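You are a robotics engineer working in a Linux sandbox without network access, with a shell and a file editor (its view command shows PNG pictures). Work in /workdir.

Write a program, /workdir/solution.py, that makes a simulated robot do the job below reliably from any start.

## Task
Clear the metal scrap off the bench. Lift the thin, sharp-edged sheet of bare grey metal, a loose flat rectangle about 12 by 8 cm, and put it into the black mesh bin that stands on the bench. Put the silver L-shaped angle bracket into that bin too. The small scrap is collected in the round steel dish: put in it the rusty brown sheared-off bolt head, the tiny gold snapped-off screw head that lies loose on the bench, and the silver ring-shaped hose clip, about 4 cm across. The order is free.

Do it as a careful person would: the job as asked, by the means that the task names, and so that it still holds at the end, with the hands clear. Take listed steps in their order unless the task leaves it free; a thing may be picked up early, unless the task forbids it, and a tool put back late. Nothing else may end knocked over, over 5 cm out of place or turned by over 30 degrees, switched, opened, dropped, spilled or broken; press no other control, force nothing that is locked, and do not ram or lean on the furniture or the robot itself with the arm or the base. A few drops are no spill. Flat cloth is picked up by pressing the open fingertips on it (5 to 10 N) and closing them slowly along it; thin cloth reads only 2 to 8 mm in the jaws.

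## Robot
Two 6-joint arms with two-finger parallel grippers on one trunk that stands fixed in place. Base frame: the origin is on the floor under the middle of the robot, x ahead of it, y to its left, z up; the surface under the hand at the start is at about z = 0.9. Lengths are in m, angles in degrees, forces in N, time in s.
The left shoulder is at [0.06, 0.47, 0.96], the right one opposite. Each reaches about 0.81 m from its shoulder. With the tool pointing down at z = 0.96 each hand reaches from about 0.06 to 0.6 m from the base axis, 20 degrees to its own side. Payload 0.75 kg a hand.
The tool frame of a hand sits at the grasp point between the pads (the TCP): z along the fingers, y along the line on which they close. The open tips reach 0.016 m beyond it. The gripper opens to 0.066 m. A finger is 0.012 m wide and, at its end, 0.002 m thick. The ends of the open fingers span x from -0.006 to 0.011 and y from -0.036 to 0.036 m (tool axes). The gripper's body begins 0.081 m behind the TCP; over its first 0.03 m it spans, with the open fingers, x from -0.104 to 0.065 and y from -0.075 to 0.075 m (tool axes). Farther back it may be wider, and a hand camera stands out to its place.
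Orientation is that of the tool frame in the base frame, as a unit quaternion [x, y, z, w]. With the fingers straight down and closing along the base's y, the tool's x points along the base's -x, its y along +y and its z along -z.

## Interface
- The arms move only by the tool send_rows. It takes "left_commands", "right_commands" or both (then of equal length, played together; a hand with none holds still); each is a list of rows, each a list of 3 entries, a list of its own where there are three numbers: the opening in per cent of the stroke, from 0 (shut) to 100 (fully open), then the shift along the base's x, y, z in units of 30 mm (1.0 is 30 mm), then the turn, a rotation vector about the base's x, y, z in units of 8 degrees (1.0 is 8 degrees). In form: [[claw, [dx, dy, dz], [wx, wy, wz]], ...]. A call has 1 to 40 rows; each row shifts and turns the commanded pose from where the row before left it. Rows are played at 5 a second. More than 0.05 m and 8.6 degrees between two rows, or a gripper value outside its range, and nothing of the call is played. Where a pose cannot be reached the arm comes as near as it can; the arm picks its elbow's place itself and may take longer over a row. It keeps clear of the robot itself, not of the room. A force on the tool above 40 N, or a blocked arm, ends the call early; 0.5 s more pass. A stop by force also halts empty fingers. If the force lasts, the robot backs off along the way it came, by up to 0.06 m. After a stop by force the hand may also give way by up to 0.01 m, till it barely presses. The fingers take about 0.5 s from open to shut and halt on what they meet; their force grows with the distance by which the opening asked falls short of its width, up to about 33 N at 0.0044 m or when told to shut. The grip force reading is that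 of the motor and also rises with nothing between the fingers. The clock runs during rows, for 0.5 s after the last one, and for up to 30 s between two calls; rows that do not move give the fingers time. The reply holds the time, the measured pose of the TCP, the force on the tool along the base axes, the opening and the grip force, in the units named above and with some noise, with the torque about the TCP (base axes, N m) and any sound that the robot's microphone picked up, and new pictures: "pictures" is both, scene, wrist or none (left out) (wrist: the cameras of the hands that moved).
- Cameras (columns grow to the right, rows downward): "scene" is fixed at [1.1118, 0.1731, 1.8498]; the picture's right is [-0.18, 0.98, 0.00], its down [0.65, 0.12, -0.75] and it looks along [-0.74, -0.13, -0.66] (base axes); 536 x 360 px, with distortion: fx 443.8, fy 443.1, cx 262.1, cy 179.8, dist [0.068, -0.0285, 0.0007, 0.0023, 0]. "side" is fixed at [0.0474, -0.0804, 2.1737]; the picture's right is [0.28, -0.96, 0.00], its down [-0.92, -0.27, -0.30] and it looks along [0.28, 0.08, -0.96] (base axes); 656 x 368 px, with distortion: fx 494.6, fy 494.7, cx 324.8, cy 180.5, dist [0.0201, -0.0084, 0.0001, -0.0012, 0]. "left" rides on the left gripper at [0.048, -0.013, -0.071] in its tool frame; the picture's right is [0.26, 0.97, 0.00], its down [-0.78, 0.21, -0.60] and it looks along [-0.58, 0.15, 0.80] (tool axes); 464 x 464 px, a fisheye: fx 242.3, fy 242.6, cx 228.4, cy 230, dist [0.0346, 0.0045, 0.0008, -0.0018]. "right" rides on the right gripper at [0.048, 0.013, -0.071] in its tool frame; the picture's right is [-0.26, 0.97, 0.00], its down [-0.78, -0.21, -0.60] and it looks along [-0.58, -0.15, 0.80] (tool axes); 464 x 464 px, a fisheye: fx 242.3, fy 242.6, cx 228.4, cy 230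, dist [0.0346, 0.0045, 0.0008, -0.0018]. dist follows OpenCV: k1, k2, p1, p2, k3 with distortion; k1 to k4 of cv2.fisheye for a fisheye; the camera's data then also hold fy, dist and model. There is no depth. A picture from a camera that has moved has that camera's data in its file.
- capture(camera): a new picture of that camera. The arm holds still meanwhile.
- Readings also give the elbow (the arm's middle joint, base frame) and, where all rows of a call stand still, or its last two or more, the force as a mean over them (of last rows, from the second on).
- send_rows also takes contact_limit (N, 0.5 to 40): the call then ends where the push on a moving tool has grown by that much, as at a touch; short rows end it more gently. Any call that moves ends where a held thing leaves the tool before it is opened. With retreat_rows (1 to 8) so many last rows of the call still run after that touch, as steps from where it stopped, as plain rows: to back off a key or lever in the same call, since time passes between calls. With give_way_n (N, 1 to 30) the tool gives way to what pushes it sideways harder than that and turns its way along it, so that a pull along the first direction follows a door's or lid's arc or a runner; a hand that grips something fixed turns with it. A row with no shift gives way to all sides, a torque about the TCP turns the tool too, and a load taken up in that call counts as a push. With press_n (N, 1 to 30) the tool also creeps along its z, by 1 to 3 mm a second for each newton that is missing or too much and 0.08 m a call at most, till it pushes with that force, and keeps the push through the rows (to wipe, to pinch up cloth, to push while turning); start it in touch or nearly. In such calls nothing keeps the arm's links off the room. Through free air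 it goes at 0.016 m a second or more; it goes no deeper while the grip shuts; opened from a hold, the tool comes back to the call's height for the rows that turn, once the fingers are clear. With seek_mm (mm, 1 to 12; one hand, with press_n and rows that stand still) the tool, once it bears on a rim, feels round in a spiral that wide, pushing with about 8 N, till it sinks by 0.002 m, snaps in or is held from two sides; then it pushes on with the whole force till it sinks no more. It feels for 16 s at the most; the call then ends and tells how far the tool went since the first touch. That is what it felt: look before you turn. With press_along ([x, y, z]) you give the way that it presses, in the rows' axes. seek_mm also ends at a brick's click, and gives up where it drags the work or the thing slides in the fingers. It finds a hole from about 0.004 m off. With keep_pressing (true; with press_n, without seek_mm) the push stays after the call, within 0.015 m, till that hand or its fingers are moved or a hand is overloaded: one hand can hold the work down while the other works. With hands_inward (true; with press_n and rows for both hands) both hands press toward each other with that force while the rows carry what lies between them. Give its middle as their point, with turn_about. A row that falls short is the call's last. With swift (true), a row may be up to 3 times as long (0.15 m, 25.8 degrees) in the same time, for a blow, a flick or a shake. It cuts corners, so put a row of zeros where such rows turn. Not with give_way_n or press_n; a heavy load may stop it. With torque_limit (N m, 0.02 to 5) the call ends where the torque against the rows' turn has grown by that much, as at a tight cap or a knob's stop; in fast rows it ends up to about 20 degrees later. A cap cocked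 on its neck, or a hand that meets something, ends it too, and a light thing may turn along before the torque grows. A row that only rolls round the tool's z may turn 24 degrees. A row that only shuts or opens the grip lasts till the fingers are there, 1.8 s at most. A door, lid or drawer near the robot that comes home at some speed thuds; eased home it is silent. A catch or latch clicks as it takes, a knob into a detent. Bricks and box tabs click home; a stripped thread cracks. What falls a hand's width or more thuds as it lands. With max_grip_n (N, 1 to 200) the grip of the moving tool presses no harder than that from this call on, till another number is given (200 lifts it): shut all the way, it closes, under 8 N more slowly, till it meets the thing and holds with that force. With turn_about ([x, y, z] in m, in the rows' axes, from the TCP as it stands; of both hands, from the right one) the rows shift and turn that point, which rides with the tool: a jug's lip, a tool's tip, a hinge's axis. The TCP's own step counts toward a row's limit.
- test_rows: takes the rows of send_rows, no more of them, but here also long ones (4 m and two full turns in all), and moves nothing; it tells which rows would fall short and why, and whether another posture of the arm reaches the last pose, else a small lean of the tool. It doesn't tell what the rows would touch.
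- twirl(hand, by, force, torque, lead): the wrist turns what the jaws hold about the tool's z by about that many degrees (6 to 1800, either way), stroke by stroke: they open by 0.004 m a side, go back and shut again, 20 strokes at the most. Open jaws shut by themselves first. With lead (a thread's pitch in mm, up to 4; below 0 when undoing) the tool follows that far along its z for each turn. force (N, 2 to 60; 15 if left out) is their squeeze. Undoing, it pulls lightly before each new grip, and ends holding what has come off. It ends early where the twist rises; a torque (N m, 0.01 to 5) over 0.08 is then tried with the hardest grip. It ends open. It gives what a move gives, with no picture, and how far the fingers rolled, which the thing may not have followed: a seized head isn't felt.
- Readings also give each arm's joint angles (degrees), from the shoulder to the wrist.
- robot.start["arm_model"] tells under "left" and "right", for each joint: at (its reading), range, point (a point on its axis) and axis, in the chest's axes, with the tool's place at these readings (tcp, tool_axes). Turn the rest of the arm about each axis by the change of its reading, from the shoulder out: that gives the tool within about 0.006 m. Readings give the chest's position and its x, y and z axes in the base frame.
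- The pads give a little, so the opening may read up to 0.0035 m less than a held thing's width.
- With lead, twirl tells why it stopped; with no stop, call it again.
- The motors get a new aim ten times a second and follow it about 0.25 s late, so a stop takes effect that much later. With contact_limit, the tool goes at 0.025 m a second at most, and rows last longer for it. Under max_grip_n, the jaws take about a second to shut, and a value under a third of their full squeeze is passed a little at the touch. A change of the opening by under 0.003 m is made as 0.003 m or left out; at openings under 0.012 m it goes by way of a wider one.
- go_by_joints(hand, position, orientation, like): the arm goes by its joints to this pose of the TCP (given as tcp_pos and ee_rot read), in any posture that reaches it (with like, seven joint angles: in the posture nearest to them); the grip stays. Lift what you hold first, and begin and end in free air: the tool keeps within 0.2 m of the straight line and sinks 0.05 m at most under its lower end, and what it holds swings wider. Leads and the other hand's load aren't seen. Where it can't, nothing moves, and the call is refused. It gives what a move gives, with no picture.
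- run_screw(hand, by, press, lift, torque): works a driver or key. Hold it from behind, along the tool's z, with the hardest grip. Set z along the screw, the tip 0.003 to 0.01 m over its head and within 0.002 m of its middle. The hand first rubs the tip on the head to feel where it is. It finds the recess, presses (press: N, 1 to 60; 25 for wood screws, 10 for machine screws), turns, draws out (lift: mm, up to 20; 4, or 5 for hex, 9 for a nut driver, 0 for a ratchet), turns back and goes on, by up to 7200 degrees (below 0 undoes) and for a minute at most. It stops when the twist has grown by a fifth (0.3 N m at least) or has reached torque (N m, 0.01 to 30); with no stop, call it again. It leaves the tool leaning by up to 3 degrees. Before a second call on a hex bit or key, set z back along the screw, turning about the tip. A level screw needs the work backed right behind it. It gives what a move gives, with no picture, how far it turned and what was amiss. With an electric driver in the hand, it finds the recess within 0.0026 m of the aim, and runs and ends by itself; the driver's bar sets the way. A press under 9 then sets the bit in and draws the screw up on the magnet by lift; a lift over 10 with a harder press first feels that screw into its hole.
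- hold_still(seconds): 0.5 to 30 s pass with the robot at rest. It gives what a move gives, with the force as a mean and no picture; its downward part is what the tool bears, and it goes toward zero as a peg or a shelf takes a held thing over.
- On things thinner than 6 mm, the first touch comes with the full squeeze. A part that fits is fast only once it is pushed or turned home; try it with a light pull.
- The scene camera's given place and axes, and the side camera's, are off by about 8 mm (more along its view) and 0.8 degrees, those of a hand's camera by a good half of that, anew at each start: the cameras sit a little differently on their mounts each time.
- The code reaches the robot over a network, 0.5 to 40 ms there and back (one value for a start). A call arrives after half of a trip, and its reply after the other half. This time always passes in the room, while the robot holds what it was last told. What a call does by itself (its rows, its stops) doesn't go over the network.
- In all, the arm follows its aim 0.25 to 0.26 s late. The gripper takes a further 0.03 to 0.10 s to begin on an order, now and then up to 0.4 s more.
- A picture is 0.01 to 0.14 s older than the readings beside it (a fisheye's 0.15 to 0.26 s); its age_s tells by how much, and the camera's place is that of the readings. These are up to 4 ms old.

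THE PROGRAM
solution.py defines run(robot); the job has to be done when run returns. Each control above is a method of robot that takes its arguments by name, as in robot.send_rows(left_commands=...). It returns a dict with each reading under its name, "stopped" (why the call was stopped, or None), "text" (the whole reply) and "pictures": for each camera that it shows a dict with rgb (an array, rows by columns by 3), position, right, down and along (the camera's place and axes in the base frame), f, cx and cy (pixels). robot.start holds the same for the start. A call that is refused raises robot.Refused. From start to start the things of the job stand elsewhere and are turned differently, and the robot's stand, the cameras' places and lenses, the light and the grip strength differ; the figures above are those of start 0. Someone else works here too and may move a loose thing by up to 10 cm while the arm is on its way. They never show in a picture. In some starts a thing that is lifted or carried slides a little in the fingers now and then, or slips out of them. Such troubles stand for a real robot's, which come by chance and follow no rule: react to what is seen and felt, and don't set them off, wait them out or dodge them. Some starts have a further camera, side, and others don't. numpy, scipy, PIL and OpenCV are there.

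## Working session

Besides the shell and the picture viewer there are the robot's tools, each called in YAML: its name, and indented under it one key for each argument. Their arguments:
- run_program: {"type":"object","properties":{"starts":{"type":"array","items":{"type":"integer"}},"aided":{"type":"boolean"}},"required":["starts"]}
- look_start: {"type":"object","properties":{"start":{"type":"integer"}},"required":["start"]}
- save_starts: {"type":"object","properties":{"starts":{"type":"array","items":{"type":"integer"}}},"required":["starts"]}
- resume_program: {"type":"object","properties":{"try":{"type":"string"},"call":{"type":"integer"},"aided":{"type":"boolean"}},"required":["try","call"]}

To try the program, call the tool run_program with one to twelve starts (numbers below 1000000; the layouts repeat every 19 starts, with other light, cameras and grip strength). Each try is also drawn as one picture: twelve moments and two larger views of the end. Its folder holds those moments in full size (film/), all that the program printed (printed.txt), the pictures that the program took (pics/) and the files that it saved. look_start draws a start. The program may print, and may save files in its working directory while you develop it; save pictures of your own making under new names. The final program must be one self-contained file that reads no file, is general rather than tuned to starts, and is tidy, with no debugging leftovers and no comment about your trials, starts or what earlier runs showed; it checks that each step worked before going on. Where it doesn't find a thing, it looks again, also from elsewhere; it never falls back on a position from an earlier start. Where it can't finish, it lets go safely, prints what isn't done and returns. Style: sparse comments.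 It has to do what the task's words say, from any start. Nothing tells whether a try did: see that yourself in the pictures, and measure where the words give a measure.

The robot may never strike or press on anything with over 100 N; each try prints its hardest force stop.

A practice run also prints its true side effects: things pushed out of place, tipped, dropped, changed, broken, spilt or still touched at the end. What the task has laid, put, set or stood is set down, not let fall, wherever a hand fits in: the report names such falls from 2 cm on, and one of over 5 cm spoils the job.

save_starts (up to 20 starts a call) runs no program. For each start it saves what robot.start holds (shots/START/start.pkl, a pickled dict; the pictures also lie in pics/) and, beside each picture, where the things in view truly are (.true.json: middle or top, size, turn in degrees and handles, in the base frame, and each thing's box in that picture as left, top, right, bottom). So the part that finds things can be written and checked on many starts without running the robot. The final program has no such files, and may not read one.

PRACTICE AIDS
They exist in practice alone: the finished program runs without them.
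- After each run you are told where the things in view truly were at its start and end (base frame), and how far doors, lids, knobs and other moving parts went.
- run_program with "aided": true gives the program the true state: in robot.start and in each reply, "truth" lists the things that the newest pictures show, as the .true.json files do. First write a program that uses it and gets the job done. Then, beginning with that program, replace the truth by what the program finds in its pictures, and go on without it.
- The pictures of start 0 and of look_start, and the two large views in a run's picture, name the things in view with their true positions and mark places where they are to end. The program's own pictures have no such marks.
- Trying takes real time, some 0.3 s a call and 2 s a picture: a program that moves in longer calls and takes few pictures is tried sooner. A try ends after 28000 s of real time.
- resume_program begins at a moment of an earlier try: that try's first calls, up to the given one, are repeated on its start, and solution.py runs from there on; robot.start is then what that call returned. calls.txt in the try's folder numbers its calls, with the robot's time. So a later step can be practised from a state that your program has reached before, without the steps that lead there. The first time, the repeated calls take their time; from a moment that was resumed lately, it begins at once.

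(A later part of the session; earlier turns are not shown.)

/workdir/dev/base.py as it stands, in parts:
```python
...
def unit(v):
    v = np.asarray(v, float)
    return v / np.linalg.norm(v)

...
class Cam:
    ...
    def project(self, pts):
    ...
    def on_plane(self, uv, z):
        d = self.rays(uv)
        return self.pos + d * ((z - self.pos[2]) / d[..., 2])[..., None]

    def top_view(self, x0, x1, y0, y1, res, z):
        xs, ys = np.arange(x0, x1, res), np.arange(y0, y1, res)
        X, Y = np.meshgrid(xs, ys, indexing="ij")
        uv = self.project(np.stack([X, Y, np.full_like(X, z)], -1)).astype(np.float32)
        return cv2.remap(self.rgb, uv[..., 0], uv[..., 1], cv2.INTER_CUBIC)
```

run_program:
  starts: [0,3,13,8]
  aided: true

```text
start 0: the program ran to its end; ended at 47 s after 36 calls; force stops 0; side effects: none; picture: runs/009_start0/film.png
truly, at the start (base frame, m): box cover plate middle [0.38, -0.42, 0.901], turned -90.0 degrees; waste paper basket middle [0.517, -0.136, 1.045], turned 179.0 degrees; angle bracket middle [0.465, -0.41, 0.925], turned -13.0 degrees; sheared bolt head middle [0.343, 0.09, 0.905], turned -147.0 degrees; steel parts dish middle [0.484, 0.115, 0.921], turned 11.0 degrees; snapped screw head middle [0.26, -0.064, 0.904], turned 51.0 degrees; hose clip middle [0.283, 0.036, 0.906], turned 137.0 degrees
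truly, at the end (base frame, m): box cover plate middle [0.38, -0.42, 0.901], turned -90.0 degrees; waste paper basket middle [0.517, -0.136, 1.045], turned 179.0 degrees; angle bracket middle [0.465, -0.41, 0.925], turned -13.0 degrees; sheared bolt head middle [0.343, 0.09, 0.905], turned -147.0 degrees; steel parts dish middle [0.484, 0.115, 0.921], turned 11.0 degrees; snapped screw head middle [0.26, -0.064, 0.904], turned 51.0 degrees; hose clip middle [0.283, 0.036, 0.906], turned 137.0 degrees
truly, parts that move: clear bit cover turns from 0 (shut) to 200 (open) degrees: 200 at the start, 200 to 200 on the way, 200 at the end; purple case lid turns from 0 (shut) to 191 (open) degrees: 190.6 at the start, 190.6 to 190.6 on the way, 190.6 at the end

start 3: the program ran to its end; ended at 54 s after 36 calls; force stops 0; side effects: none; picture: runs/009_start3/film.png
truly, at the start (base frame, m): box cover plate middle [0.38, -0.12, 0.901], turned -90.0 degrees; waste paper basket middle [0.508, 0.127, 1.045], turned -174.0 degrees; angle bracket middle [0.461, -0.289, 0.925], turned 157.0 degrees; sheared bolt head middle [0.363, 0.452, 0.905], turned -68.0 degrees; steel parts dish middle [0.502, 0.377, 0.921], turned -70.0 degrees; snapped screw head middle [0.29, 0.095, 0.904], turned -149.0 degrees; hose clip middle [0.272, 0.211, 0.906], turned -147.0 degrees; ten millimetre washer middle [0.57, -0.615, 0.901], turned -65.0 degrees; ten millimetre nut middle [0.6, -0.565, 0.904], turned -90.0 degrees
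truly, at the end (base frame, m): box cover plate middle [0.38, -0.12, 0.901], turned -90.0 degrees; waste paper basket middle [0.508, 0.127, 1.045], turned -174.0 degrees; angle bracket middle [0.461, -0.289, 0.925], turned 157.0 degrees; sheared bolt head middle [0.363, 0.452, 0.905], turned -68.0 degrees; steel parts dish middle [0.502, 0.377, 0.921], turned -70.0 degrees; snapped screw head middle [0.29, 0.095, 0.904], turned -149.0 degrees; hose clip middle [0.272, 0.211, 0.906], turned -147.0 degrees; ten millimetre washer middle [0.57, -0.615, 0.901], turned -65.0 degrees; ten millimetre nut middle [0.6, -0.565, 0.904], turned -90.0 degrees
truly, parts that move: clear bit cover turns from 0 (shut) to 200 (open) degrees: 200 at the start, 200 to 200 on the way, 200 at the end; gauge spindle turns from 0 (shut) to 122 (open) degrees: 0 at the start, 0 to 0 on the way, 0 at the end; red peak hand turns from 0 (shut) to 124 (open) degrees: 0 at the start, 0 to 0 on the way, 0 at the end; purple case lid turns from 0 (shut) to 191 (open) degrees: 190.6 at the start, 190.6 to 190.6 on the way, 190.6 at the end

start 13: the program ran to its end; ended at 50 s after 36 calls; force stops 0; side effects: none; picture: runs/009_start13/film.png
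truly, at the start (base frame, m): box cover plate middle [0.43, -0.37, 0.901], turned -90.0 degrees; waste paper basket middle [0.58, -0.15, 1.045], turned -90.0 degrees; angle bracket middle [0.509, -0.335, 0.925], turned 19.0 degrees; sheared bolt head middle [0.316, 0.213, 0.905], turned 163.0 degrees; steel parts dish middle [0.531, 0.233, 0.921], turned 26.0 degrees; snapped screw head middle [0.415, -0.118, 0.904], turned 166.0 degrees; hose clip middle [0.438, 0.09, 0.906], turned 171.0 degrees
truly, at the end (base frame, m): box cover plate middle [0.43, -0.37, 0.901], turned -90.0 degrees; waste paper basket middle [0.58, -0.15, 1.045], turned -90.0 degrees; angle bracket middle [0.509, -0.335, 0.925], turned 19.0 degrees; steel parts dish middle [0.531, 0.233, 0.921], turned 26.0 degrees; snapped screw head middle [0.415, -0.118, 0.904], turned 166.0 degrees; hose clip middle [0.438, 0.09, 0.906], turned 171.0 degrees
truly, parts that move: clear bit cover turns from 0 (shut) to 200 (open) degrees: 200 at the start, 200 to 200 on the way, 200 at the end; purple case lid turns from 0 (shut) to 191 (open) degrees: 190.6 at the start, 190.6 to 190.6 on the way, 190.6 at the end

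start 8: the program ran to its end; ended at 52 s after 36 calls; force stops 0; side effects: none; picture: runs/009_start8/film.png
truly, at the start (base frame, m): box cover plate middle [0.38, -0.32, 0.901], turned -90.0 degrees; waste paper basket middle [0.521, -0.111, 1.045], turned -98.0 degrees; angle bracket middle [0.397, -0.435, 0.925], turned -80.0 degrees; sheared bolt head middle [0.326, 0.24, 0.905], turned -19.0 degrees; steel parts dish middle [0.451, 0.299, 0.921], turned -33.0 degrees; snapped screw head middle [0.323, -0.097, 0.904], turned 148.0 degrees; hose clip middle [0.296, -0.002, 0.906], turned -12.0 degrees
truly, at the end (base frame, m): box cover plate middle [0.38, -0.32, 0.901], turned -90.0 degrees; waste paper basket middle [0.521, -0.111, 1.045], turned -98.0 degrees; angle bracket middle [0.397, -0.435, 0.925], turned -80.0 degrees; sheared bolt head middle [0.326, 0.24, 0.905], turned -19.0 degrees; steel parts dish middle [0.451, 0.299, 0.921], turned -33.0 degrees; snapped screw head middle [0.323, -0.097, 0.904], turned 148.0 degrees; hose clip middle [0.296, -0.002, 0.906], turned -12.0 degrees
truly, parts that move: clear bit cover turns from 0 (shut) to 200 (open) degrees: 200 at the start, 200 to 200 on the way, 200 at the end
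```

run_program:
  starts: [20,21,23,24,25,26,28,29,30,31,33,35]
  aided: true

```text
start 20: the program ran to its end; ended at 53 s after 36 calls; force stops 0; side effects: none; picture: runs/010_start20/film.png
truly, at the start (base frame, m): box cover plate middle [0.38, -0.32, 0.901], turned -90.0 degrees; waste paper basket middle [0.553, -0.115, 1.045], turned 180.0 degrees; angle bracket middle [0.466, -0.317, 0.925], turned -75.0 degrees; sheared bolt head middle [0.296, 0.21, 0.905], turned 175.0 degrees; steel parts dish middle [0.458, 0.262, 0.921], turned -76.0 degrees; snapped screw head middle [0.317, 0.11, 0.904], turned 31.0 degrees; hose clip middle [0.27, 0.011, 0.906], turned 1.0 degrees
truly, at the end (base frame, m): box cover plate middle [0.38, -0.32, 0.901], turned -90.0 degrees; waste paper basket middle [0.553, -0.115, 1.045], turned 180.0 degrees; angle bracket middle [0.456, -0.407, 0.925], turned -78.0 degrees; sheared bolt head middle [0.296, 0.21, 0.905], turned 175.0 degrees; steel parts dish middle [0.458, 0.262, 0.921], turned -76.0 degrees; snapped screw head middle [0.317, 0.11, 0.904], turned 31.0 degrees; hose clip middle [0.27, 0.011, 0.906], turned 1.0 degrees
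truly, parts that move: clear bit cover turns from 0 (shut) to 200 (open) degrees: 200 at the start, 200 to 200 on the way, 200 at the end; purple case lid turns from 0 (shut) to 191 (open) degrees: 190.6 at the start, 190.6 to 190.6 on the way, 190.6 at the end

start 21: the program ran to its end; ended at 49 s after 36 calls; force stops 0; side effects: none; picture: runs/010_start21/film.png
truly, at the start (base frame, m): box cover plate middle [0.38, -0.32, 0.901], turned -90.0 degrees; waste paper basket middle [0.53, -0.1, 1.045], turned -90.0 degrees; angle bracket middle [0.498, -0.466, 0.925], turned 122.0 degrees; sheared bolt head middle [0.334, 0.2, 0.905], turned -80.0 degrees; steel parts dish middle [0.487, 0.232, 0.921], turned 95.0 degrees; snapped screw head middle [0.322, -0.012, 0.904], turned -75.0 degrees; hose clip middle [0.309, 0.101, 0.906], turned 27.0 degrees
truly, at the end (base frame, m): box cover plate middle [0.38, -0.32, 0.901], turned -90.0 degrees; waste paper basket middle [0.53, -0.1, 1.045], turned -90.0 degrees; angle bracket middle [0.498, -0.466, 0.925], turned 122.0 degrees; sheared bolt head middle [0.334, 0.2, 0.905], turned -80.0 degrees; steel parts dish middle [0.487, 0.232, 0.921], turned 95.0 degrees; snapped screw head middle [0.322, -0.012, 0.904], turned -75.0 degrees; hose clip middle [0.309, 0.101, 0.906], turned 27.0 degrees
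truly, parts that move: gauge spindle turns from 0 (shut) to 122 (open) degrees: 0 at the start, 0 to 0 on the way, 0 at the end; red peak hand turns from 0 (shut) to 124 (open) degrees: 0 at the start, 0 to 0 on the way, 0 at the end; clear bit cover turns from 0 (shut) to 200 (open) degrees: 200 at the start, 200 to 200 on the way, 200 at the end; purple case lid turns from 0 (shut) to 191 (open) degrees: 190.6 at the start, 190.6 to 190.6 on the way, 190.6 at the end

start 23: the program ran to its end; ended at 48 s after 36 calls; force stops 0; side effects: none; picture: runs/010_start23/film.png
truly, at the start (base frame, m): box cover plate middle [0.43, -0.37, 0.901], turned -90.0 degrees; waste paper basket middle [0.556, -0.174, 1.045], turned 3.0 degrees; angle bracket middle [0.513, -0.444, 0.925], turned 41.0 degrees; sheared bolt head middle [0.449, 0.072, 0.905], turned -77.0 degrees; steel parts dish middle [0.549, 0.228, 0.921], turned 11.0 degrees; snapped screw head middle [0.333, 0.007, 0.904], turned -24.0 degrees; hose clip middle [0.367, 0.071, 0.906], turned 179.0 degrees
truly, at the end (base frame, m): box cover plate middle [0.43, -0.37, 0.901], turned -90.0 degrees; waste paper basket middle [0.556, -0.174, 1.045], turned 3.0 degrees; angle bracket middle [0.513, -0.444, 0.925], turned 41.0 degrees; sheared bolt head middle [0.449, 0.072, 0.905], turned -77.0 degrees; steel parts dish middle [0.549, 0.228, 0.921], turned 11.0 degrees; snapped screw head middle [0.333, 0.007, 0.904], turned -24.0 degrees; hose clip middle [0.367, 0.071, 0.906], turned 179.0 degrees
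truly, parts that move: clear bit cover turns from 0 (shut) to 200 (open) degrees: 200 at the start, 200 to 200 on the way, 200 at the end; gauge spindle turns from 0 (shut) to 122 (open) degrees: 0 at the start, 0 to 0 on the way, 0 at the end; red peak hand turns from 0 (shut) to 124 (open) degrees: 0 at the start, 0 to 0 on the way, 0 at the end; purple case lid turns from 0 (shut) to 191 (open) degrees: 190.6 at the start, 190.6 to 190.6 on the way, 190.6 at the end

start 24: the program ran to its end; ended at 50 s after 36 calls; force stops 0; side effects: none; picture: runs/010_start24/film.png
truly, at the start (base frame, m): box cover plate middle [0.43, -0.37, 0.901], turned -90.0 degrees; waste paper basket middle [0.568, -0.16, 1.045], turned -89.0 degrees; angle bracket middle [0.533, -0.491, 0.925], turned 1.0 degrees; sheared bolt head middle [0.404, 0.293, 0.905], turned -124.0 degrees; steel parts dish middle [0.521, 0.209, 0.921], turned -174.0 degrees; snapped screw head middle [0.353, -0.026, 0.904], turned 13.0 degrees; hose clip middle [0.342, 0.093, 0.906], turned 15.0 degrees
truly, at the end (base frame, m): box cover plate middle [0.43, -0.37, 0.901], turned -90.0 degrees; waste paper basket middle [0.568, -0.16, 1.045], turned -89.0 degrees; angle bracket middle [0.533, -0.491, 0.925], turned 1.0 degrees; sheared bolt head middle [0.404, 0.293, 0.905], turned -124.0 degrees; steel parts dish middle [0.521, 0.209, 0.921], turned -174.0 degrees; snapped screw head middle [0.345, -0.116, 0.904], turned 15.0 degrees; hose clip middle [0.342, 0.093, 0.906], turned 15.0 degrees
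truly, parts that move: clear bit cover turns from 0 (shut) to 200 (open) degrees: 200 at the start, 200 to 200 on the way, 200 at the end; gauge spindle turns from 0 (shut) to 122 (open) degrees: 0 at the start, 0 to 0 on the way, 0 at the end; red peak hand turns from 0 (shut) to 124 (open) degrees: 0 at the start, 0 to 0 on the way, 0 at the end; purple case lid turns from 0 (shut) to 191 (open) degrees: 190.6 at the start, 190.6 to 190.6 on the way, 190.6 at the end

start 25: the program ran to its end; ended at 49 s after 36 calls; force stops 0; side effects: none; picture: runs/010_start25/film.png
truly, at the start (base frame, m): box cover plate middle [0.38, -0.32, 0.901], turned -90.0 degrees; waste paper basket middle [0.53, -0.1, 1.045], turned -90.0 degrees; angle bracket middle [0.451, -0.339, 0.925], turned -162.0 degrees; sheared bolt head middle [0.382, 0.31, 0.905], turned 115.0 degrees; steel parts dish middle [0.499, 0.243, 0.921], turned -166.0 degrees; snapped screw head middle [0.261, -0.039, 0.904], turned 114.0 degrees; hose clip middle [0.37, 0.224, 0.906], turned -1.0 degrees
truly, at the end (base frame, m): box cover plate middle [0.38, -0.32, 0.901], turned -90.0 degrees; waste paper basket middle [0.53, -0.1, 1.045], turned -90.0 degrees; angle bracket middle [0.451, -0.339, 0.925], turned -162.0 degrees; sheared bolt head middle [0.382, 0.31, 0.905], turned 115.0 degrees; steel parts dish middle [0.499, 0.243, 0.921], turned -166.0 degrees; snapped screw head middle [0.261, -0.039, 0.904], turned 114.0 degrees; hose clip middle [0.37, 0.224, 0.906], turned -1.0 degrees
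truly, parts that move: clear bit cover turns from 0 (shut) to 200 (open) degrees: 200 at the start, 200 to 200 on the way, 200 at the end; purple case lid turns from 0 (shut) to 191 (open) degrees: 190.6 at the start, 190.6 to 190.6 on the way, 190.6 at the end

start 26: the program ran to its end; ended at 48 s after 36 calls; force stops 0; side effects: none; picture: runs/010_start26/film.png
truly, at the start (base frame, m): box cover plate middle [0.38, -0.12, 0.901], turned -90.0 degrees; waste paper basket middle [0.539, 0.08, 1.045], turned 86.0 degrees; angle bracket middle [0.478, -0.267, 0.925], turned 53.0 degrees; sheared bolt head middle [0.328, 0.363, 0.905], turned -74.0 degrees; steel parts dish middle [0.486, 0.419, 0.921], turned 78.0 degrees; snapped screw head middle [0.257, 0.205, 0.904], turned 16.0 degrees; hose clip middle [0.341, 0.175, 0.906], turned -48.0 degrees; ten millimetre washer middle [0.57, -0.615, 0.901], turned -65.0 degrees; ten millimetre nut middle [0.6, -0.565, 0.904], turned -90.0 degrees
truly, at the end (base frame, m): box cover plate middle [0.38, -0.12, 0.901], turned -90.0 degrees; waste paper basket middle [0.539, 0.08, 1.045], turned 86.0 degrees; angle bracket middle [0.478, -0.267, 0.925], turned 53.0 degrees; sheared bolt head middle [0.328, 0.363, 0.905], turned -74.0 degrees; steel parts dish middle [0.486, 0.419, 0.921], turned 78.0 degrees; snapped screw head middle [0.257, 0.205, 0.904], turned 16.0 degrees; hose clip middle [0.341, 0.175, 0.906], turned -48.0 degrees; ten millimetre washer middle [0.57, -0.615, 0.901], turned -65.0 degrees; ten millimetre nut middle [0.6, -0.565, 0.904], turned -90.0 degrees
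truly, parts that move: gauge spindle turns from 0 (shut) to 122 (open) degrees: 0 at the start, 0 to 0 on the way, 0 at the end; red peak hand turns from 0 (shut) to 124 (open) degrees: 0 at the start, 0 to 0 on the way, 0 at the end; clear bit cover turns from 0 (shut) to 200 (open) degrees: 200 at the start, 200 to 200 on the way, 200 at the end; purple case lid turns from 0 (shut) to 191 (open) degrees: 190.6 at the start, 190.6 to 190.6 on the way, 190.6 at the end

start 28: the program ran to its end; ended at 49 s after 36 calls; force stops 0; side effects: none; picture: runs/010_start28/film.png
truly, at the start (base frame, m): box cover plate middle [0.38, -0.42, 0.901], turned -90.0 degrees; waste paper basket middle [0.532, -0.16, 1.045], turned 82.0 degrees; angle bracket middle [0.406, -0.555, 0.925], turned 7.0 degrees; sheared bolt head middle [0.289, 0.234, 0.905], turned 71.0 degrees; steel parts dish middle [0.475, 0.134, 0.921], turned 87.0 degrees; snapped screw head middle [0.29, -0.191, 0.904], turned -30.0 degrees; hose clip middle [0.342, 0.077, 0.906], turned 50.0 degrees
truly, at the end (base frame, m): box cover plate middle [0.38, -0.42, 0.901], turned -90.0 degrees; waste paper basket middle [0.532, -0.16, 1.045], turned 82.0 degrees; angle bracket middle [0.406, -0.555, 0.925], turned 7.0 degrees; sheared bolt head middle [0.289, 0.234, 0.905], turned 71.0 degrees; steel parts dish middle [0.475, 0.134, 0.921], turned 87.0 degrees; snapped screw head middle [0.29, -0.191, 0.904], turned -30.0 degrees; hose clip middle [0.342, 0.077, 0.906], turned 50.0 degrees
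truly, parts that move: gauge spindle turns from 0 (shut) to 122 (open) degrees: 0 at the start, 0 to 0 on the way, 0 at the end; red peak hand turns from 0 (shut) to 124 (open) degrees: 0 at the start, 0 to 0 on the way, 0 at the end; clear bit cover turns from 0 (shut) to 200 (open) degrees: 200 at the start, 200 to 200 on the way, 200 at the end; purple case lid turns from 0 (shut) to 191 (open) degrees: 190.6 at the start, 190.6 to 190.6 on the way, 190.6 at the end

start 29: the program ran to its end; ended at 45 s after 36 calls; force stops 0; side effects: none; picture: runs/010_start29/film.png
truly, at the start (base frame, m): box cover plate middle [0.38, -0.12, 0.901], turned -90.0 degrees; waste paper basket middle [0.511, 0.094, 1.045], turned 93.0 degrees; angle bracket middle [0.496, -0.237, 0.925], turned -6.0 degrees; sheared bolt head middle [0.32, 0.368, 0.905], turned -12.0 degrees; steel parts dish middle [0.492, 0.338, 0.921], turned -163.0 degrees; snapped screw head middle [0.354, 0.178, 0.904], turned 77.0 degrees; hose clip middle [0.279, 0.28, 0.906], turned 117.0 degrees; ten millimetre washer middle [0.57, -0.615, 0.901], turned -65.0 degrees; ten millimetre nut middle [0.6, -0.565, 0.904], turned -90.0 degrees
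truly, at the end (base frame, m): box cover plate middle [0.38, -0.12, 0.901], turned -90.0 degrees; waste paper basket middle [0.511, 0.094, 1.045], turned 93.0 degrees; angle bracket middle [0.551, -0.203, 0.925], turned -10.0 degrees; sheared bolt head middle [0.32, 0.368, 0.905], turned -12.0 degrees; steel parts dish middle [0.492, 0.338, 0.921], turned -163.0 degrees; snapped screw head middle [0.354, 0.178, 0.904], turned 77.0 degrees; hose clip middle [0.279, 0.28, 0.906], turned 117.0 degrees; ten millimetre washer middle [0.57, -0.615, 0.901], turned -65.0 degrees; ten millimetre nut middle [0.6, -0.565, 0.904], turned -90.0 degrees
truly, parts that move: clear bit cover turns from 0 (shut) to 200 (open) degrees: 200 at the start, 200 to 200 on the way, 200 at the end; gauge spindle turns from 0 (shut) to 122 (open) degrees: 0 at the start, 0 to 0 on the way, 0 at the end; red peak hand turns from 0 (shut) to 124 (open) degrees: 0 at the start, 0 to 0 on the way, 0 at the end; purple case lid turns from 0 (shut) to 191 (open) degrees: 190.6 at the start, 190.6 to 190.6 on the way, 190.6 at the end

start 30: the program ran to its end; ended at 50 s after 36 calls; force stops 0; side effects: none; picture: runs/010_start30/film.png
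truly, at the start (base frame, m): box cover plate middle [0.38, -0.12, 0.901], turned -90.0 degrees; waste paper basket middle [0.511, 0.131, 1.045], turned -80.0 degrees; angle bracket middle [0.473, -0.271, 0.925], turned 48.0 degrees; sheared bolt head middle [0.304, 0.375, 0.905], turned -46.0 degrees; steel parts dish middle [0.498, 0.458, 0.921], turned 103.0 degrees; snapped screw head middle [0.34, 0.358, 0.904], turned -8.0 degrees; hose clip middle [0.271, 0.23, 0.906], turned 110.0 degrees; ten millimetre washer middle [0.57, -0.615, 0.901], turned -65.0 degrees; ten millimetre nut middle [0.6, -0.565, 0.904], turned -90.0 degrees
truly, at the end (base frame, m): box cover plate middle [0.38, -0.12, 0.901], turned -90.0 degrees; waste paper basket middle [0.511, 0.131, 1.045], turned -80.0 degrees; angle bracket middle [0.473, -0.271, 0.925], turned 48.0 degrees; sheared bolt head middle [0.304, 0.375, 0.905], turned -46.0 degrees; steel parts dish middle [0.498, 0.458, 0.921], turned 103.0 degrees; snapped screw head middle [0.34, 0.358, 0.904], turned -8.0 degrees; hose clip middle [0.271, 0.23, 0.906], turned 110.0 degrees; ten millimetre washer middle [0.57, -0.615, 0.901], turned -65.0 degrees; ten millimetre nut middle [0.6, -0.565, 0.904], turned -90.0 degrees
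truly, parts that move: gauge spindle turns from 0 (shut) to 122 (open) degrees: 0 at the start, 0 to 0 on the way, 0 at the end; clear bit cover turns from 0 (shut) to 200 (open) degrees: 200 at the start, 200 to 200 on the way, 200 at the end; red peak hand turns from 0 (shut) to 124 (open) degrees: 0 at the start, 0 to 0 on the way, 0 at the end; purple case lid turns from 0 (shut) to 191 (open) degrees: 190.6 at the start, 190.6 to 190.6 on the way, 190.6 at the end

start 31: the program ran to its end; ended at 49 s after 36 calls; force stops 0; side effects: none; picture: runs/010_start31/film.png
truly, at the start (base frame, m): box cover plate middle [0.38, -0.42, 0.901], turned -90.0 degrees; waste paper basket middle [0.53, -0.2, 1.045], turned -90.0 degrees; angle bracket middle [0.405, -0.581, 0.925], turned -41.0 degrees; sheared bolt head middle [0.291, 0.13, 0.905], turned -148.0 degrees; steel parts dish middle [0.455, 0.194, 0.921], turned -39.0 degrees; snapped screw head middle [0.253, 0.014, 0.904], turned -107.0 degrees; hose clip middle [0.443, 0.02, 0.906], turned -58.0 degrees
truly, at the end (base frame, m): box cover plate middle [0.38, -0.42, 0.901], turned -90.0 degrees; waste paper basket middle [0.53, -0.2, 1.045], turned -90.0 degrees; angle bracket middle [0.405, -0.581, 0.925], turned -41.0 degrees; sheared bolt head middle [0.291, 0.13, 0.905], turned -148.0 degrees; steel parts dish middle [0.455, 0.194, 0.921], turned -39.0 degrees; snapped screw head middle [0.253, 0.014, 0.904], turned -107.0 degrees; hose clip middle [0.443, 0.02, 0.906], turned -58.0 degrees
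truly, parts that move: gauge spindle turns from 0 (shut) to 122 (open) degrees: 0 at the start, 0 to 0 on the way, 0 at the end; red peak hand turns from 0 (shut) to 124 (open) degrees: 0 at the start, 0 to 0 on the way, 0 at the end; clear bit cover turns from 0 (shut) to 200 (open) degrees: 200 at the start, 200 to 200 on the way, 200 at the end; purple case lid turns from 0 (shut) to 191 (open) degrees: 190.6 at the start, 190.6 to 190.6 on the way, 190.6 at the end

start 33: the program ran to its end; ended at 49 s after 36 calls; force stops 0; side effects: none; picture: runs/010_start33/film.png
truly, at the start (base frame, m): box cover plate middle [0.38, -0.32, 0.901], turned -90.0 degrees; waste paper basket middle [0.545, -0.125, 1.045], turned -179.0 degrees; angle bracket middle [0.446, -0.418, 0.925], turned 153.0 degrees; sheared bolt head middle [0.425, 0.326, 0.905], turned -122.0 degrees; steel parts dish middle [0.498, 0.153, 0.921], turned 77.0 degrees; snapped screw head middle [0.362, 0.005, 0.904], turned -59.0 degrees; hose clip middle [0.325, 0.103, 0.906], turned 11.0 degrees
truly, at the end (base frame, m): box cover plate middle [0.38, -0.32, 0.901], turned -90.0 degrees; waste paper basket middle [0.545, -0.125, 1.045], turned -179.0 degrees; angle bracket middle [0.446, -0.418, 0.925], turned 153.0 degrees; sheared bolt head middle [0.425, 0.326, 0.905], turned -122.0 degrees; steel parts dish middle [0.498, 0.153, 0.921], turned 77.0 degrees; snapped screw head middle [0.362, 0.005, 0.904], turned -59.0 degrees; hose clip middle [0.325, 0.103, 0.906], turned 11.0 degrees
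truly, parts that move: clear bit cover turns from 0 (shut) to 200 (open) degrees: 200 at the start, 200 to 200 on the way, 200 at the end; gauge spindle turns from 0 (shut) to 122 (open) degrees: 0 at the start, 0 to 0 on the way, 0 at the end; red peak hand turns from 0 (shut) to 124 (open) degrees: 0 at the start, 0 to 0 on the way, 0 at the end; purple case lid turns from 0 (shut) to 191 (open) degrees: 190.6 at the start, 190.6 to 190.6 on the way, 190.6 at the end

start 35: the program ran to its end; ended at 49 s after 36 calls; force stops 0; side effects: none; picture: runs/010_start35/film.png
truly, at the start (base frame, m): box cover plate middle [0.43, -0.42, 0.901], turned -90.0 degrees; waste paper basket middle [0.606, -0.248, 1.045], turned 0.0 degrees; angle bracket middle [0.438, -0.559, 0.925], turned 104.0 degrees; sheared bolt head middle [0.408, 0.26, 0.905], turned -40.0 degrees; steel parts dish middle [0.536, 0.184, 0.921], turned -82.0 degrees; snapped screw head middle [0.372, -0.049, 0.904], turned 111.0 degrees; hose clip middle [0.443, 0.015, 0.906], turned -10.0 degrees
truly, at the end (base frame, m): box cover plate middle [0.43, -0.42, 0.901], turned -90.0 degrees; waste paper basket middle [0.606, -0.248, 1.045], turned 0.0 degrees; angle bracket middle [0.438, -0.559, 0.925], turned 104.0 degrees; sheared bolt head middle [0.408, 0.26, 0.905], turned -40.0 degrees; steel parts dish middle [0.449, 0.136, 0.921], turned -82.0 degrees; snapped screw head middle [0.372, -0.049, 0.904], turned 111.0 degrees; hose clip middle [0.443, 0.015, 0.906], turned -10.0 degrees
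truly, parts that move: clear bit cover turns from 0 (shut) to 200 (open) degrees: 200 at the start, 200 to 200 on the way, 200 at the end; purple case lid turns from 0 (shut) to 191 (open) degrees: 190.6 at the start, 190.6 to 190.6 on the way, 190.6 at the end
```

```bash
cd /workdir; cat > dev/data.py <<'E'
import sys,pickle,json,glob,os,re
import numpy as np, cv2
NAMES=dict(sheet='box cover plate',bin='waste paper basket',bracket='angle bracket',bolt='sheared bolt head',dish='steel parts dish',screw='snapped screw head',clip='hose clip')
def load(pat='runs/0[01][09]_start*/log.pkl'):
    for f in sorted(glob.glob('/workdir/'+pat)):
        L=pickle.load(open(f,'rb'))
        T={}
        for l in L:
            l['pic']['rgb']=cv2.imdecode(l['pic']['rgb'],1)
            for t in l['truth']:
                for k,n in NAMES.items():
                    if t['name']==n: T.setdefault(k,t)
        for l in L:
            l['T']=dict(T)
            for t in l['truth']:
                for k,n in NAMES.items():
                    if t['name']==n: T[k]=l['T'][k]=t
        yield f.split('/')[-2],L
def sheet(ims,cols,out='/workdir/pics/a.png'):
    h=max(i.shape[0] for i in ims); w=max(i.shape[1] for i in ims)
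    M=np.zeros(((len(ims)+cols-1)//cols*h,cols*w,3),np.uint8)
    for k,i in enumerate(ims): M[k//cols*h:k//cols*h+i.shape[0],k%cols*w:k%cols*w+i.shape[1]]=i if i.ndim==3 else i[...,None]
    cv2.imwrite(out,M[...,::-1])
E
cat > dev/t5.py <<'E'
from data import *
from base import *
ims=[]
for name,L in load():
    for l in L:
        if l['tag']=='bracket':
            c=Cam(l['pic']); u,v=c.project(np.array([l['T']['bracket']['centre']]))[0]
            ims.append(cv2.getRectSubPix(c.rgb,(140,140),(u,v)))
sheet(ims,9)
E
python3 dev/t5.py; cat runs/010*/printed.txt
```

```text
(no output)
```

View /workdir/pics/a.png

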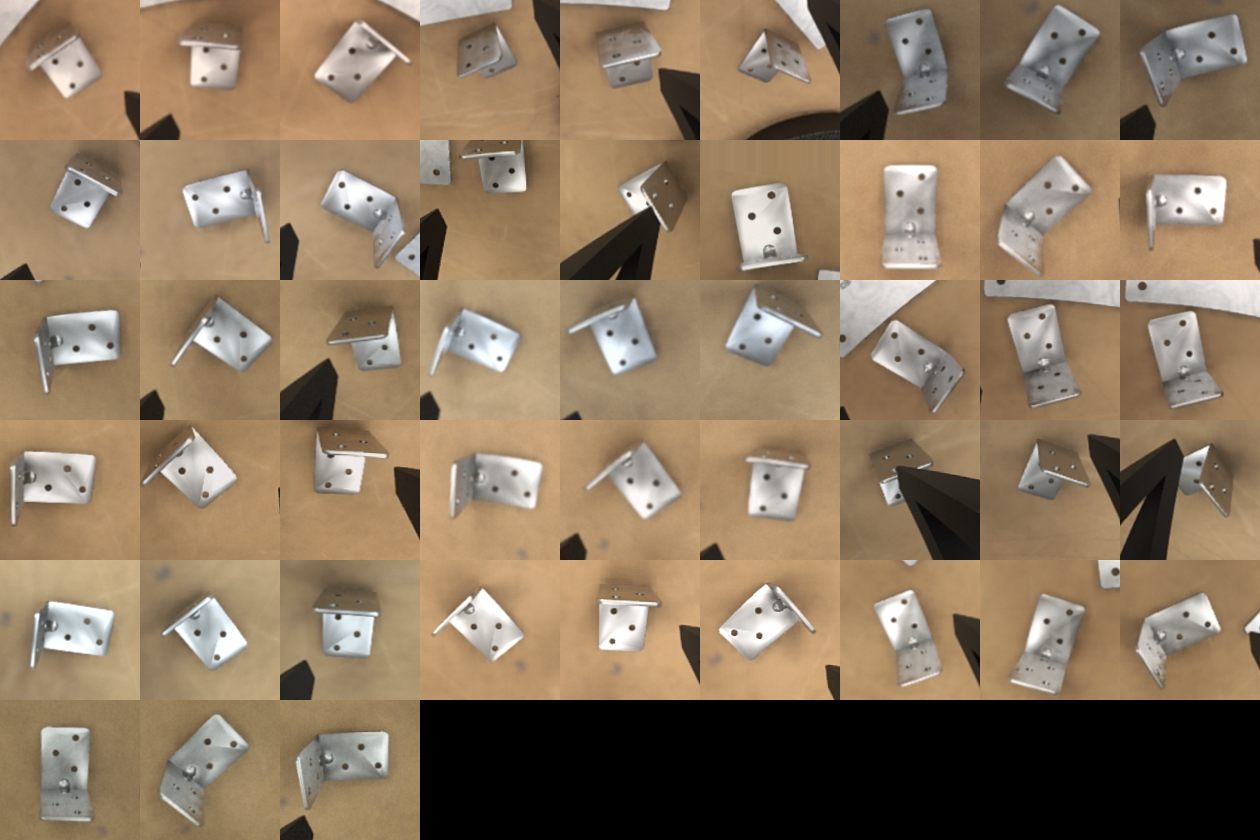

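```bash
cd /workdir; cat > dev/t6.py <<'E'
from data import *
from base import *
np.set_printoptions(suppress=True,linewidth=200,precision=2)
def ch(px):
    c=np.log(np.median(px.reshape(-1,3),0)+4.0); return np.array([c[0]-c[1],c[1]-c[2],np.exp(c.mean())])
D=[]
for s in range(19):
    d=pickle.load(open(f'/workdir/shots/{s}/start.pkl','rb'))
    for cam in('scene','side'):
        c=Cam(d['pictures'][cam]); T=[t for t in json.load(open(f'/workdir/shots/{s}/pics/000_{cam}.true.json'))['things'] if t['name']=='box cover plate' and 'box' in t]
        if not T: continue
        x,y,_=T[0]['centre']
        w=ch(c.top_view(0.32,0.6,-0.6,0.5,0.01,0.9)); p=ch(c.top_view(x-.015,x+.015,y-.03,y+.03,0.005,0.9))
        D.append(np.r_[w,p,w[:2]-p[:2]])
D=np.array(D); print('fixed wood uvL, plate uvL, diff'); print(np.percentile(D,[0,10,50,90,100],axis=0))
ims={k:[] for k in('bolt','screw','clip')}; tips=[]
for name,L in load():
    for l in L:
        k={'bolt':'bolt','snapped':'screw','hose':'clip'}.get(l['tag'])
        if k and l['p'][2]>0.97:
            c=Cam(l['pic']); x,y,_=l['T'][k]['centre']; r=0.04 if k=='clip' else 0.025
            ims[k].append(c.top_view(x-r,x+r,y-r,y+r,r/42,0.905)[:84,:84])
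    for side in('left','right'):
        m=np.max([l['pic']['rgb'] for l in L if l['side']==side],0)
        tips.append(m[150:240,120:340])
sheet([i for k in ims for i in ims[k][:16]],16)
sheet(tips[:12],6,'/workdir/pics/b.png')
a=cv2.imread('/workdir/pics/a.png');b=cv2.imread('/workdir/pics/b.png')
sheet([a[...,::-1],b[...,::-1]],1)
E
python3 dev/t6.py
```

```text
fixed wood uvL, plate uvL, diff
[[  0.1    0.19 115.9   -0.06  -0.05 172.82   0.14   0.23]
 [  0.14   0.23 118.4   -0.05  -0.04 200.93   0.18   0.25]
 [  0.18   0.27 130.26  -0.01  -0.01 217.63   0.19   0.28]
 [  0.22   0.29 146.08   0.03   0.01 249.66   0.2    0.29]
 [  0.24   0.32 155.17   0.05   0.04 259.     0.22   0.3 ]]
```

View /workdir/pics/a.png

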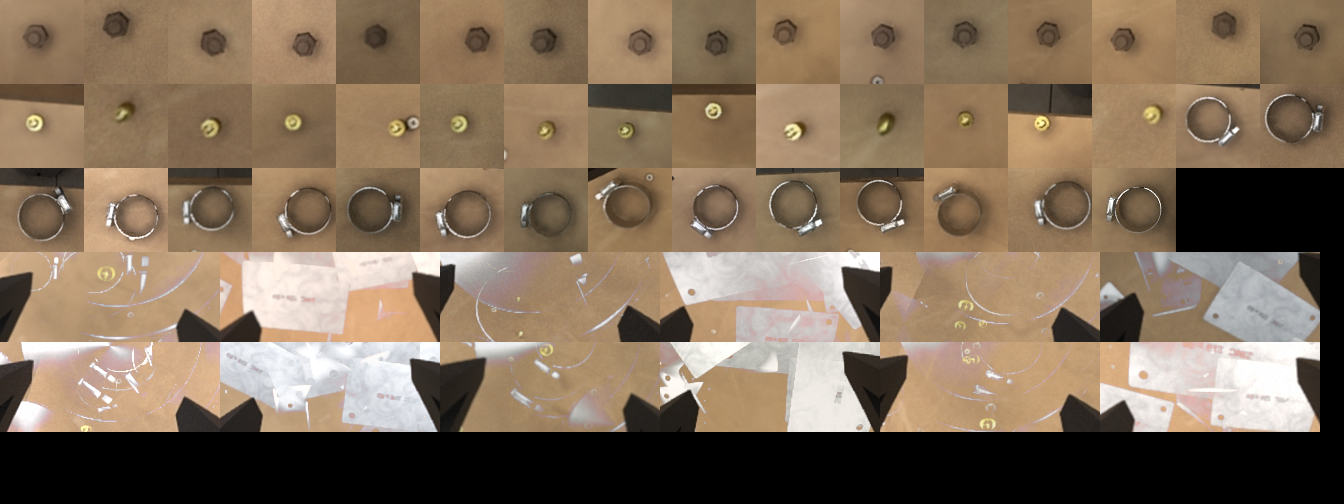

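```bash
cd /workdir; cat > dev/t7.py <<'E'
from data import *
from base import *
np.set_printoptions(suppress=True,linewidth=200,precision=1)
out={'left':[],'right':[]}
for name,L in load():
    for side in('left','right'):
        Ls=[l for l in L if l['side']==side]
        m=np.max([l['pic']['rgb'] for l in Ls],0).mean(2).astype(np.float32)
        l=Ls[1]; c=Cam(l['pic'])
        c.pos=l['R'].T@(c.pos-l['p']); c.R=l['R'].T@c.R
        res=[]
        for s in(-1,1):
            g=c.project(np.array([[0.006,s*0.033,0.016],[0.006,0,0.016],[-0.006,s*0.033,0.016]]))
            d=unit(unit(g[1]-g[0])+unit(g[0]-g[2]))
            P=cv2.resize(cv2.getRectSubPix(m,(61,61),tuple(g[0])),None,fx=3,fy=3,interpolation=cv2.INTER_LINEAR)
            lo,hi=np.percentile(P,[3,75]); dark=P<lo+0.4*(hi-lo)
            v,u=np.nonzero(dark); k=np.argsort(u*d[0]+v*d[1])[-5:]
            px=g[0]+(np.array([u[k].mean(),v[k].mean()])-91)/3
            res+=list(c.on_plane(px,0.016)[:2]*1000)
        out[side].append(res+[l['w']*1000]+list(c.pos*1000))
for s in out:
    a=np.array(out[s]); print(s); print(a[:6]); print('mean',a.mean(0),'sd',a.std(0),'gap',(a[:,3]-a[:,1]).mean(),(a[:,3]-a[:,1]).std())
E
python3 dev/t7.py
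```

```text
left
[[  5.8 -32.1   5.6  32.5  65.9  47.2 -12.3 -69.6]
 [  7.4 -40.6   7.2  31.9  66.1  47.2 -13.2 -69.8]
 [  6.2 -40.9   5.7  30.3  66.1  47.2 -12.8 -69.6]
 [  6.9 -32.8   6.8  30.2  65.9  47.3 -13.5 -69.1]
 [  9.5 -28.1   9.7  33.1  66.   48.2 -13.2 -69.8]
 [  9.6 -34.1   9.6  33.2  66.   48.5 -12.1 -69.2]]
mean [  8.  -34.4   7.8  32.   66.   47.9 -12.8 -69.4] sd [2.2 3.7 2.3 2.6 0.1 0.6 0.6 0.3] gap 66.38277837952573 4.201985866354108
right
[[  5.6 -32.5   5.9  36.3  65.9  48.6  13.1 -70.7]
 [  8.3 -35.3   8.3  32.2  66.1  47.8  13.2 -71. ]
 [ 13.3 -27.6  13.5  39.6  66.1  48.4  13.2 -70.6]
 [  6.1 -31.    6.5  35.9  65.9  47.5  13.5 -71. ]
 [  9.9 -32.   10.3  32.1  66.   47.6  12.5 -70.8]
 [  6.3 -37.    7.   37.1  66.   48.1  12.  -71. ]]
mean [  7.6 -33.1   7.9  34.6  66.   48.   12.7 -70.9] sd [3.1 3.8 2.8 3.4 0.1 0.5 0.5 0.2] gap 67.72531309492744 3.622490727371789
```

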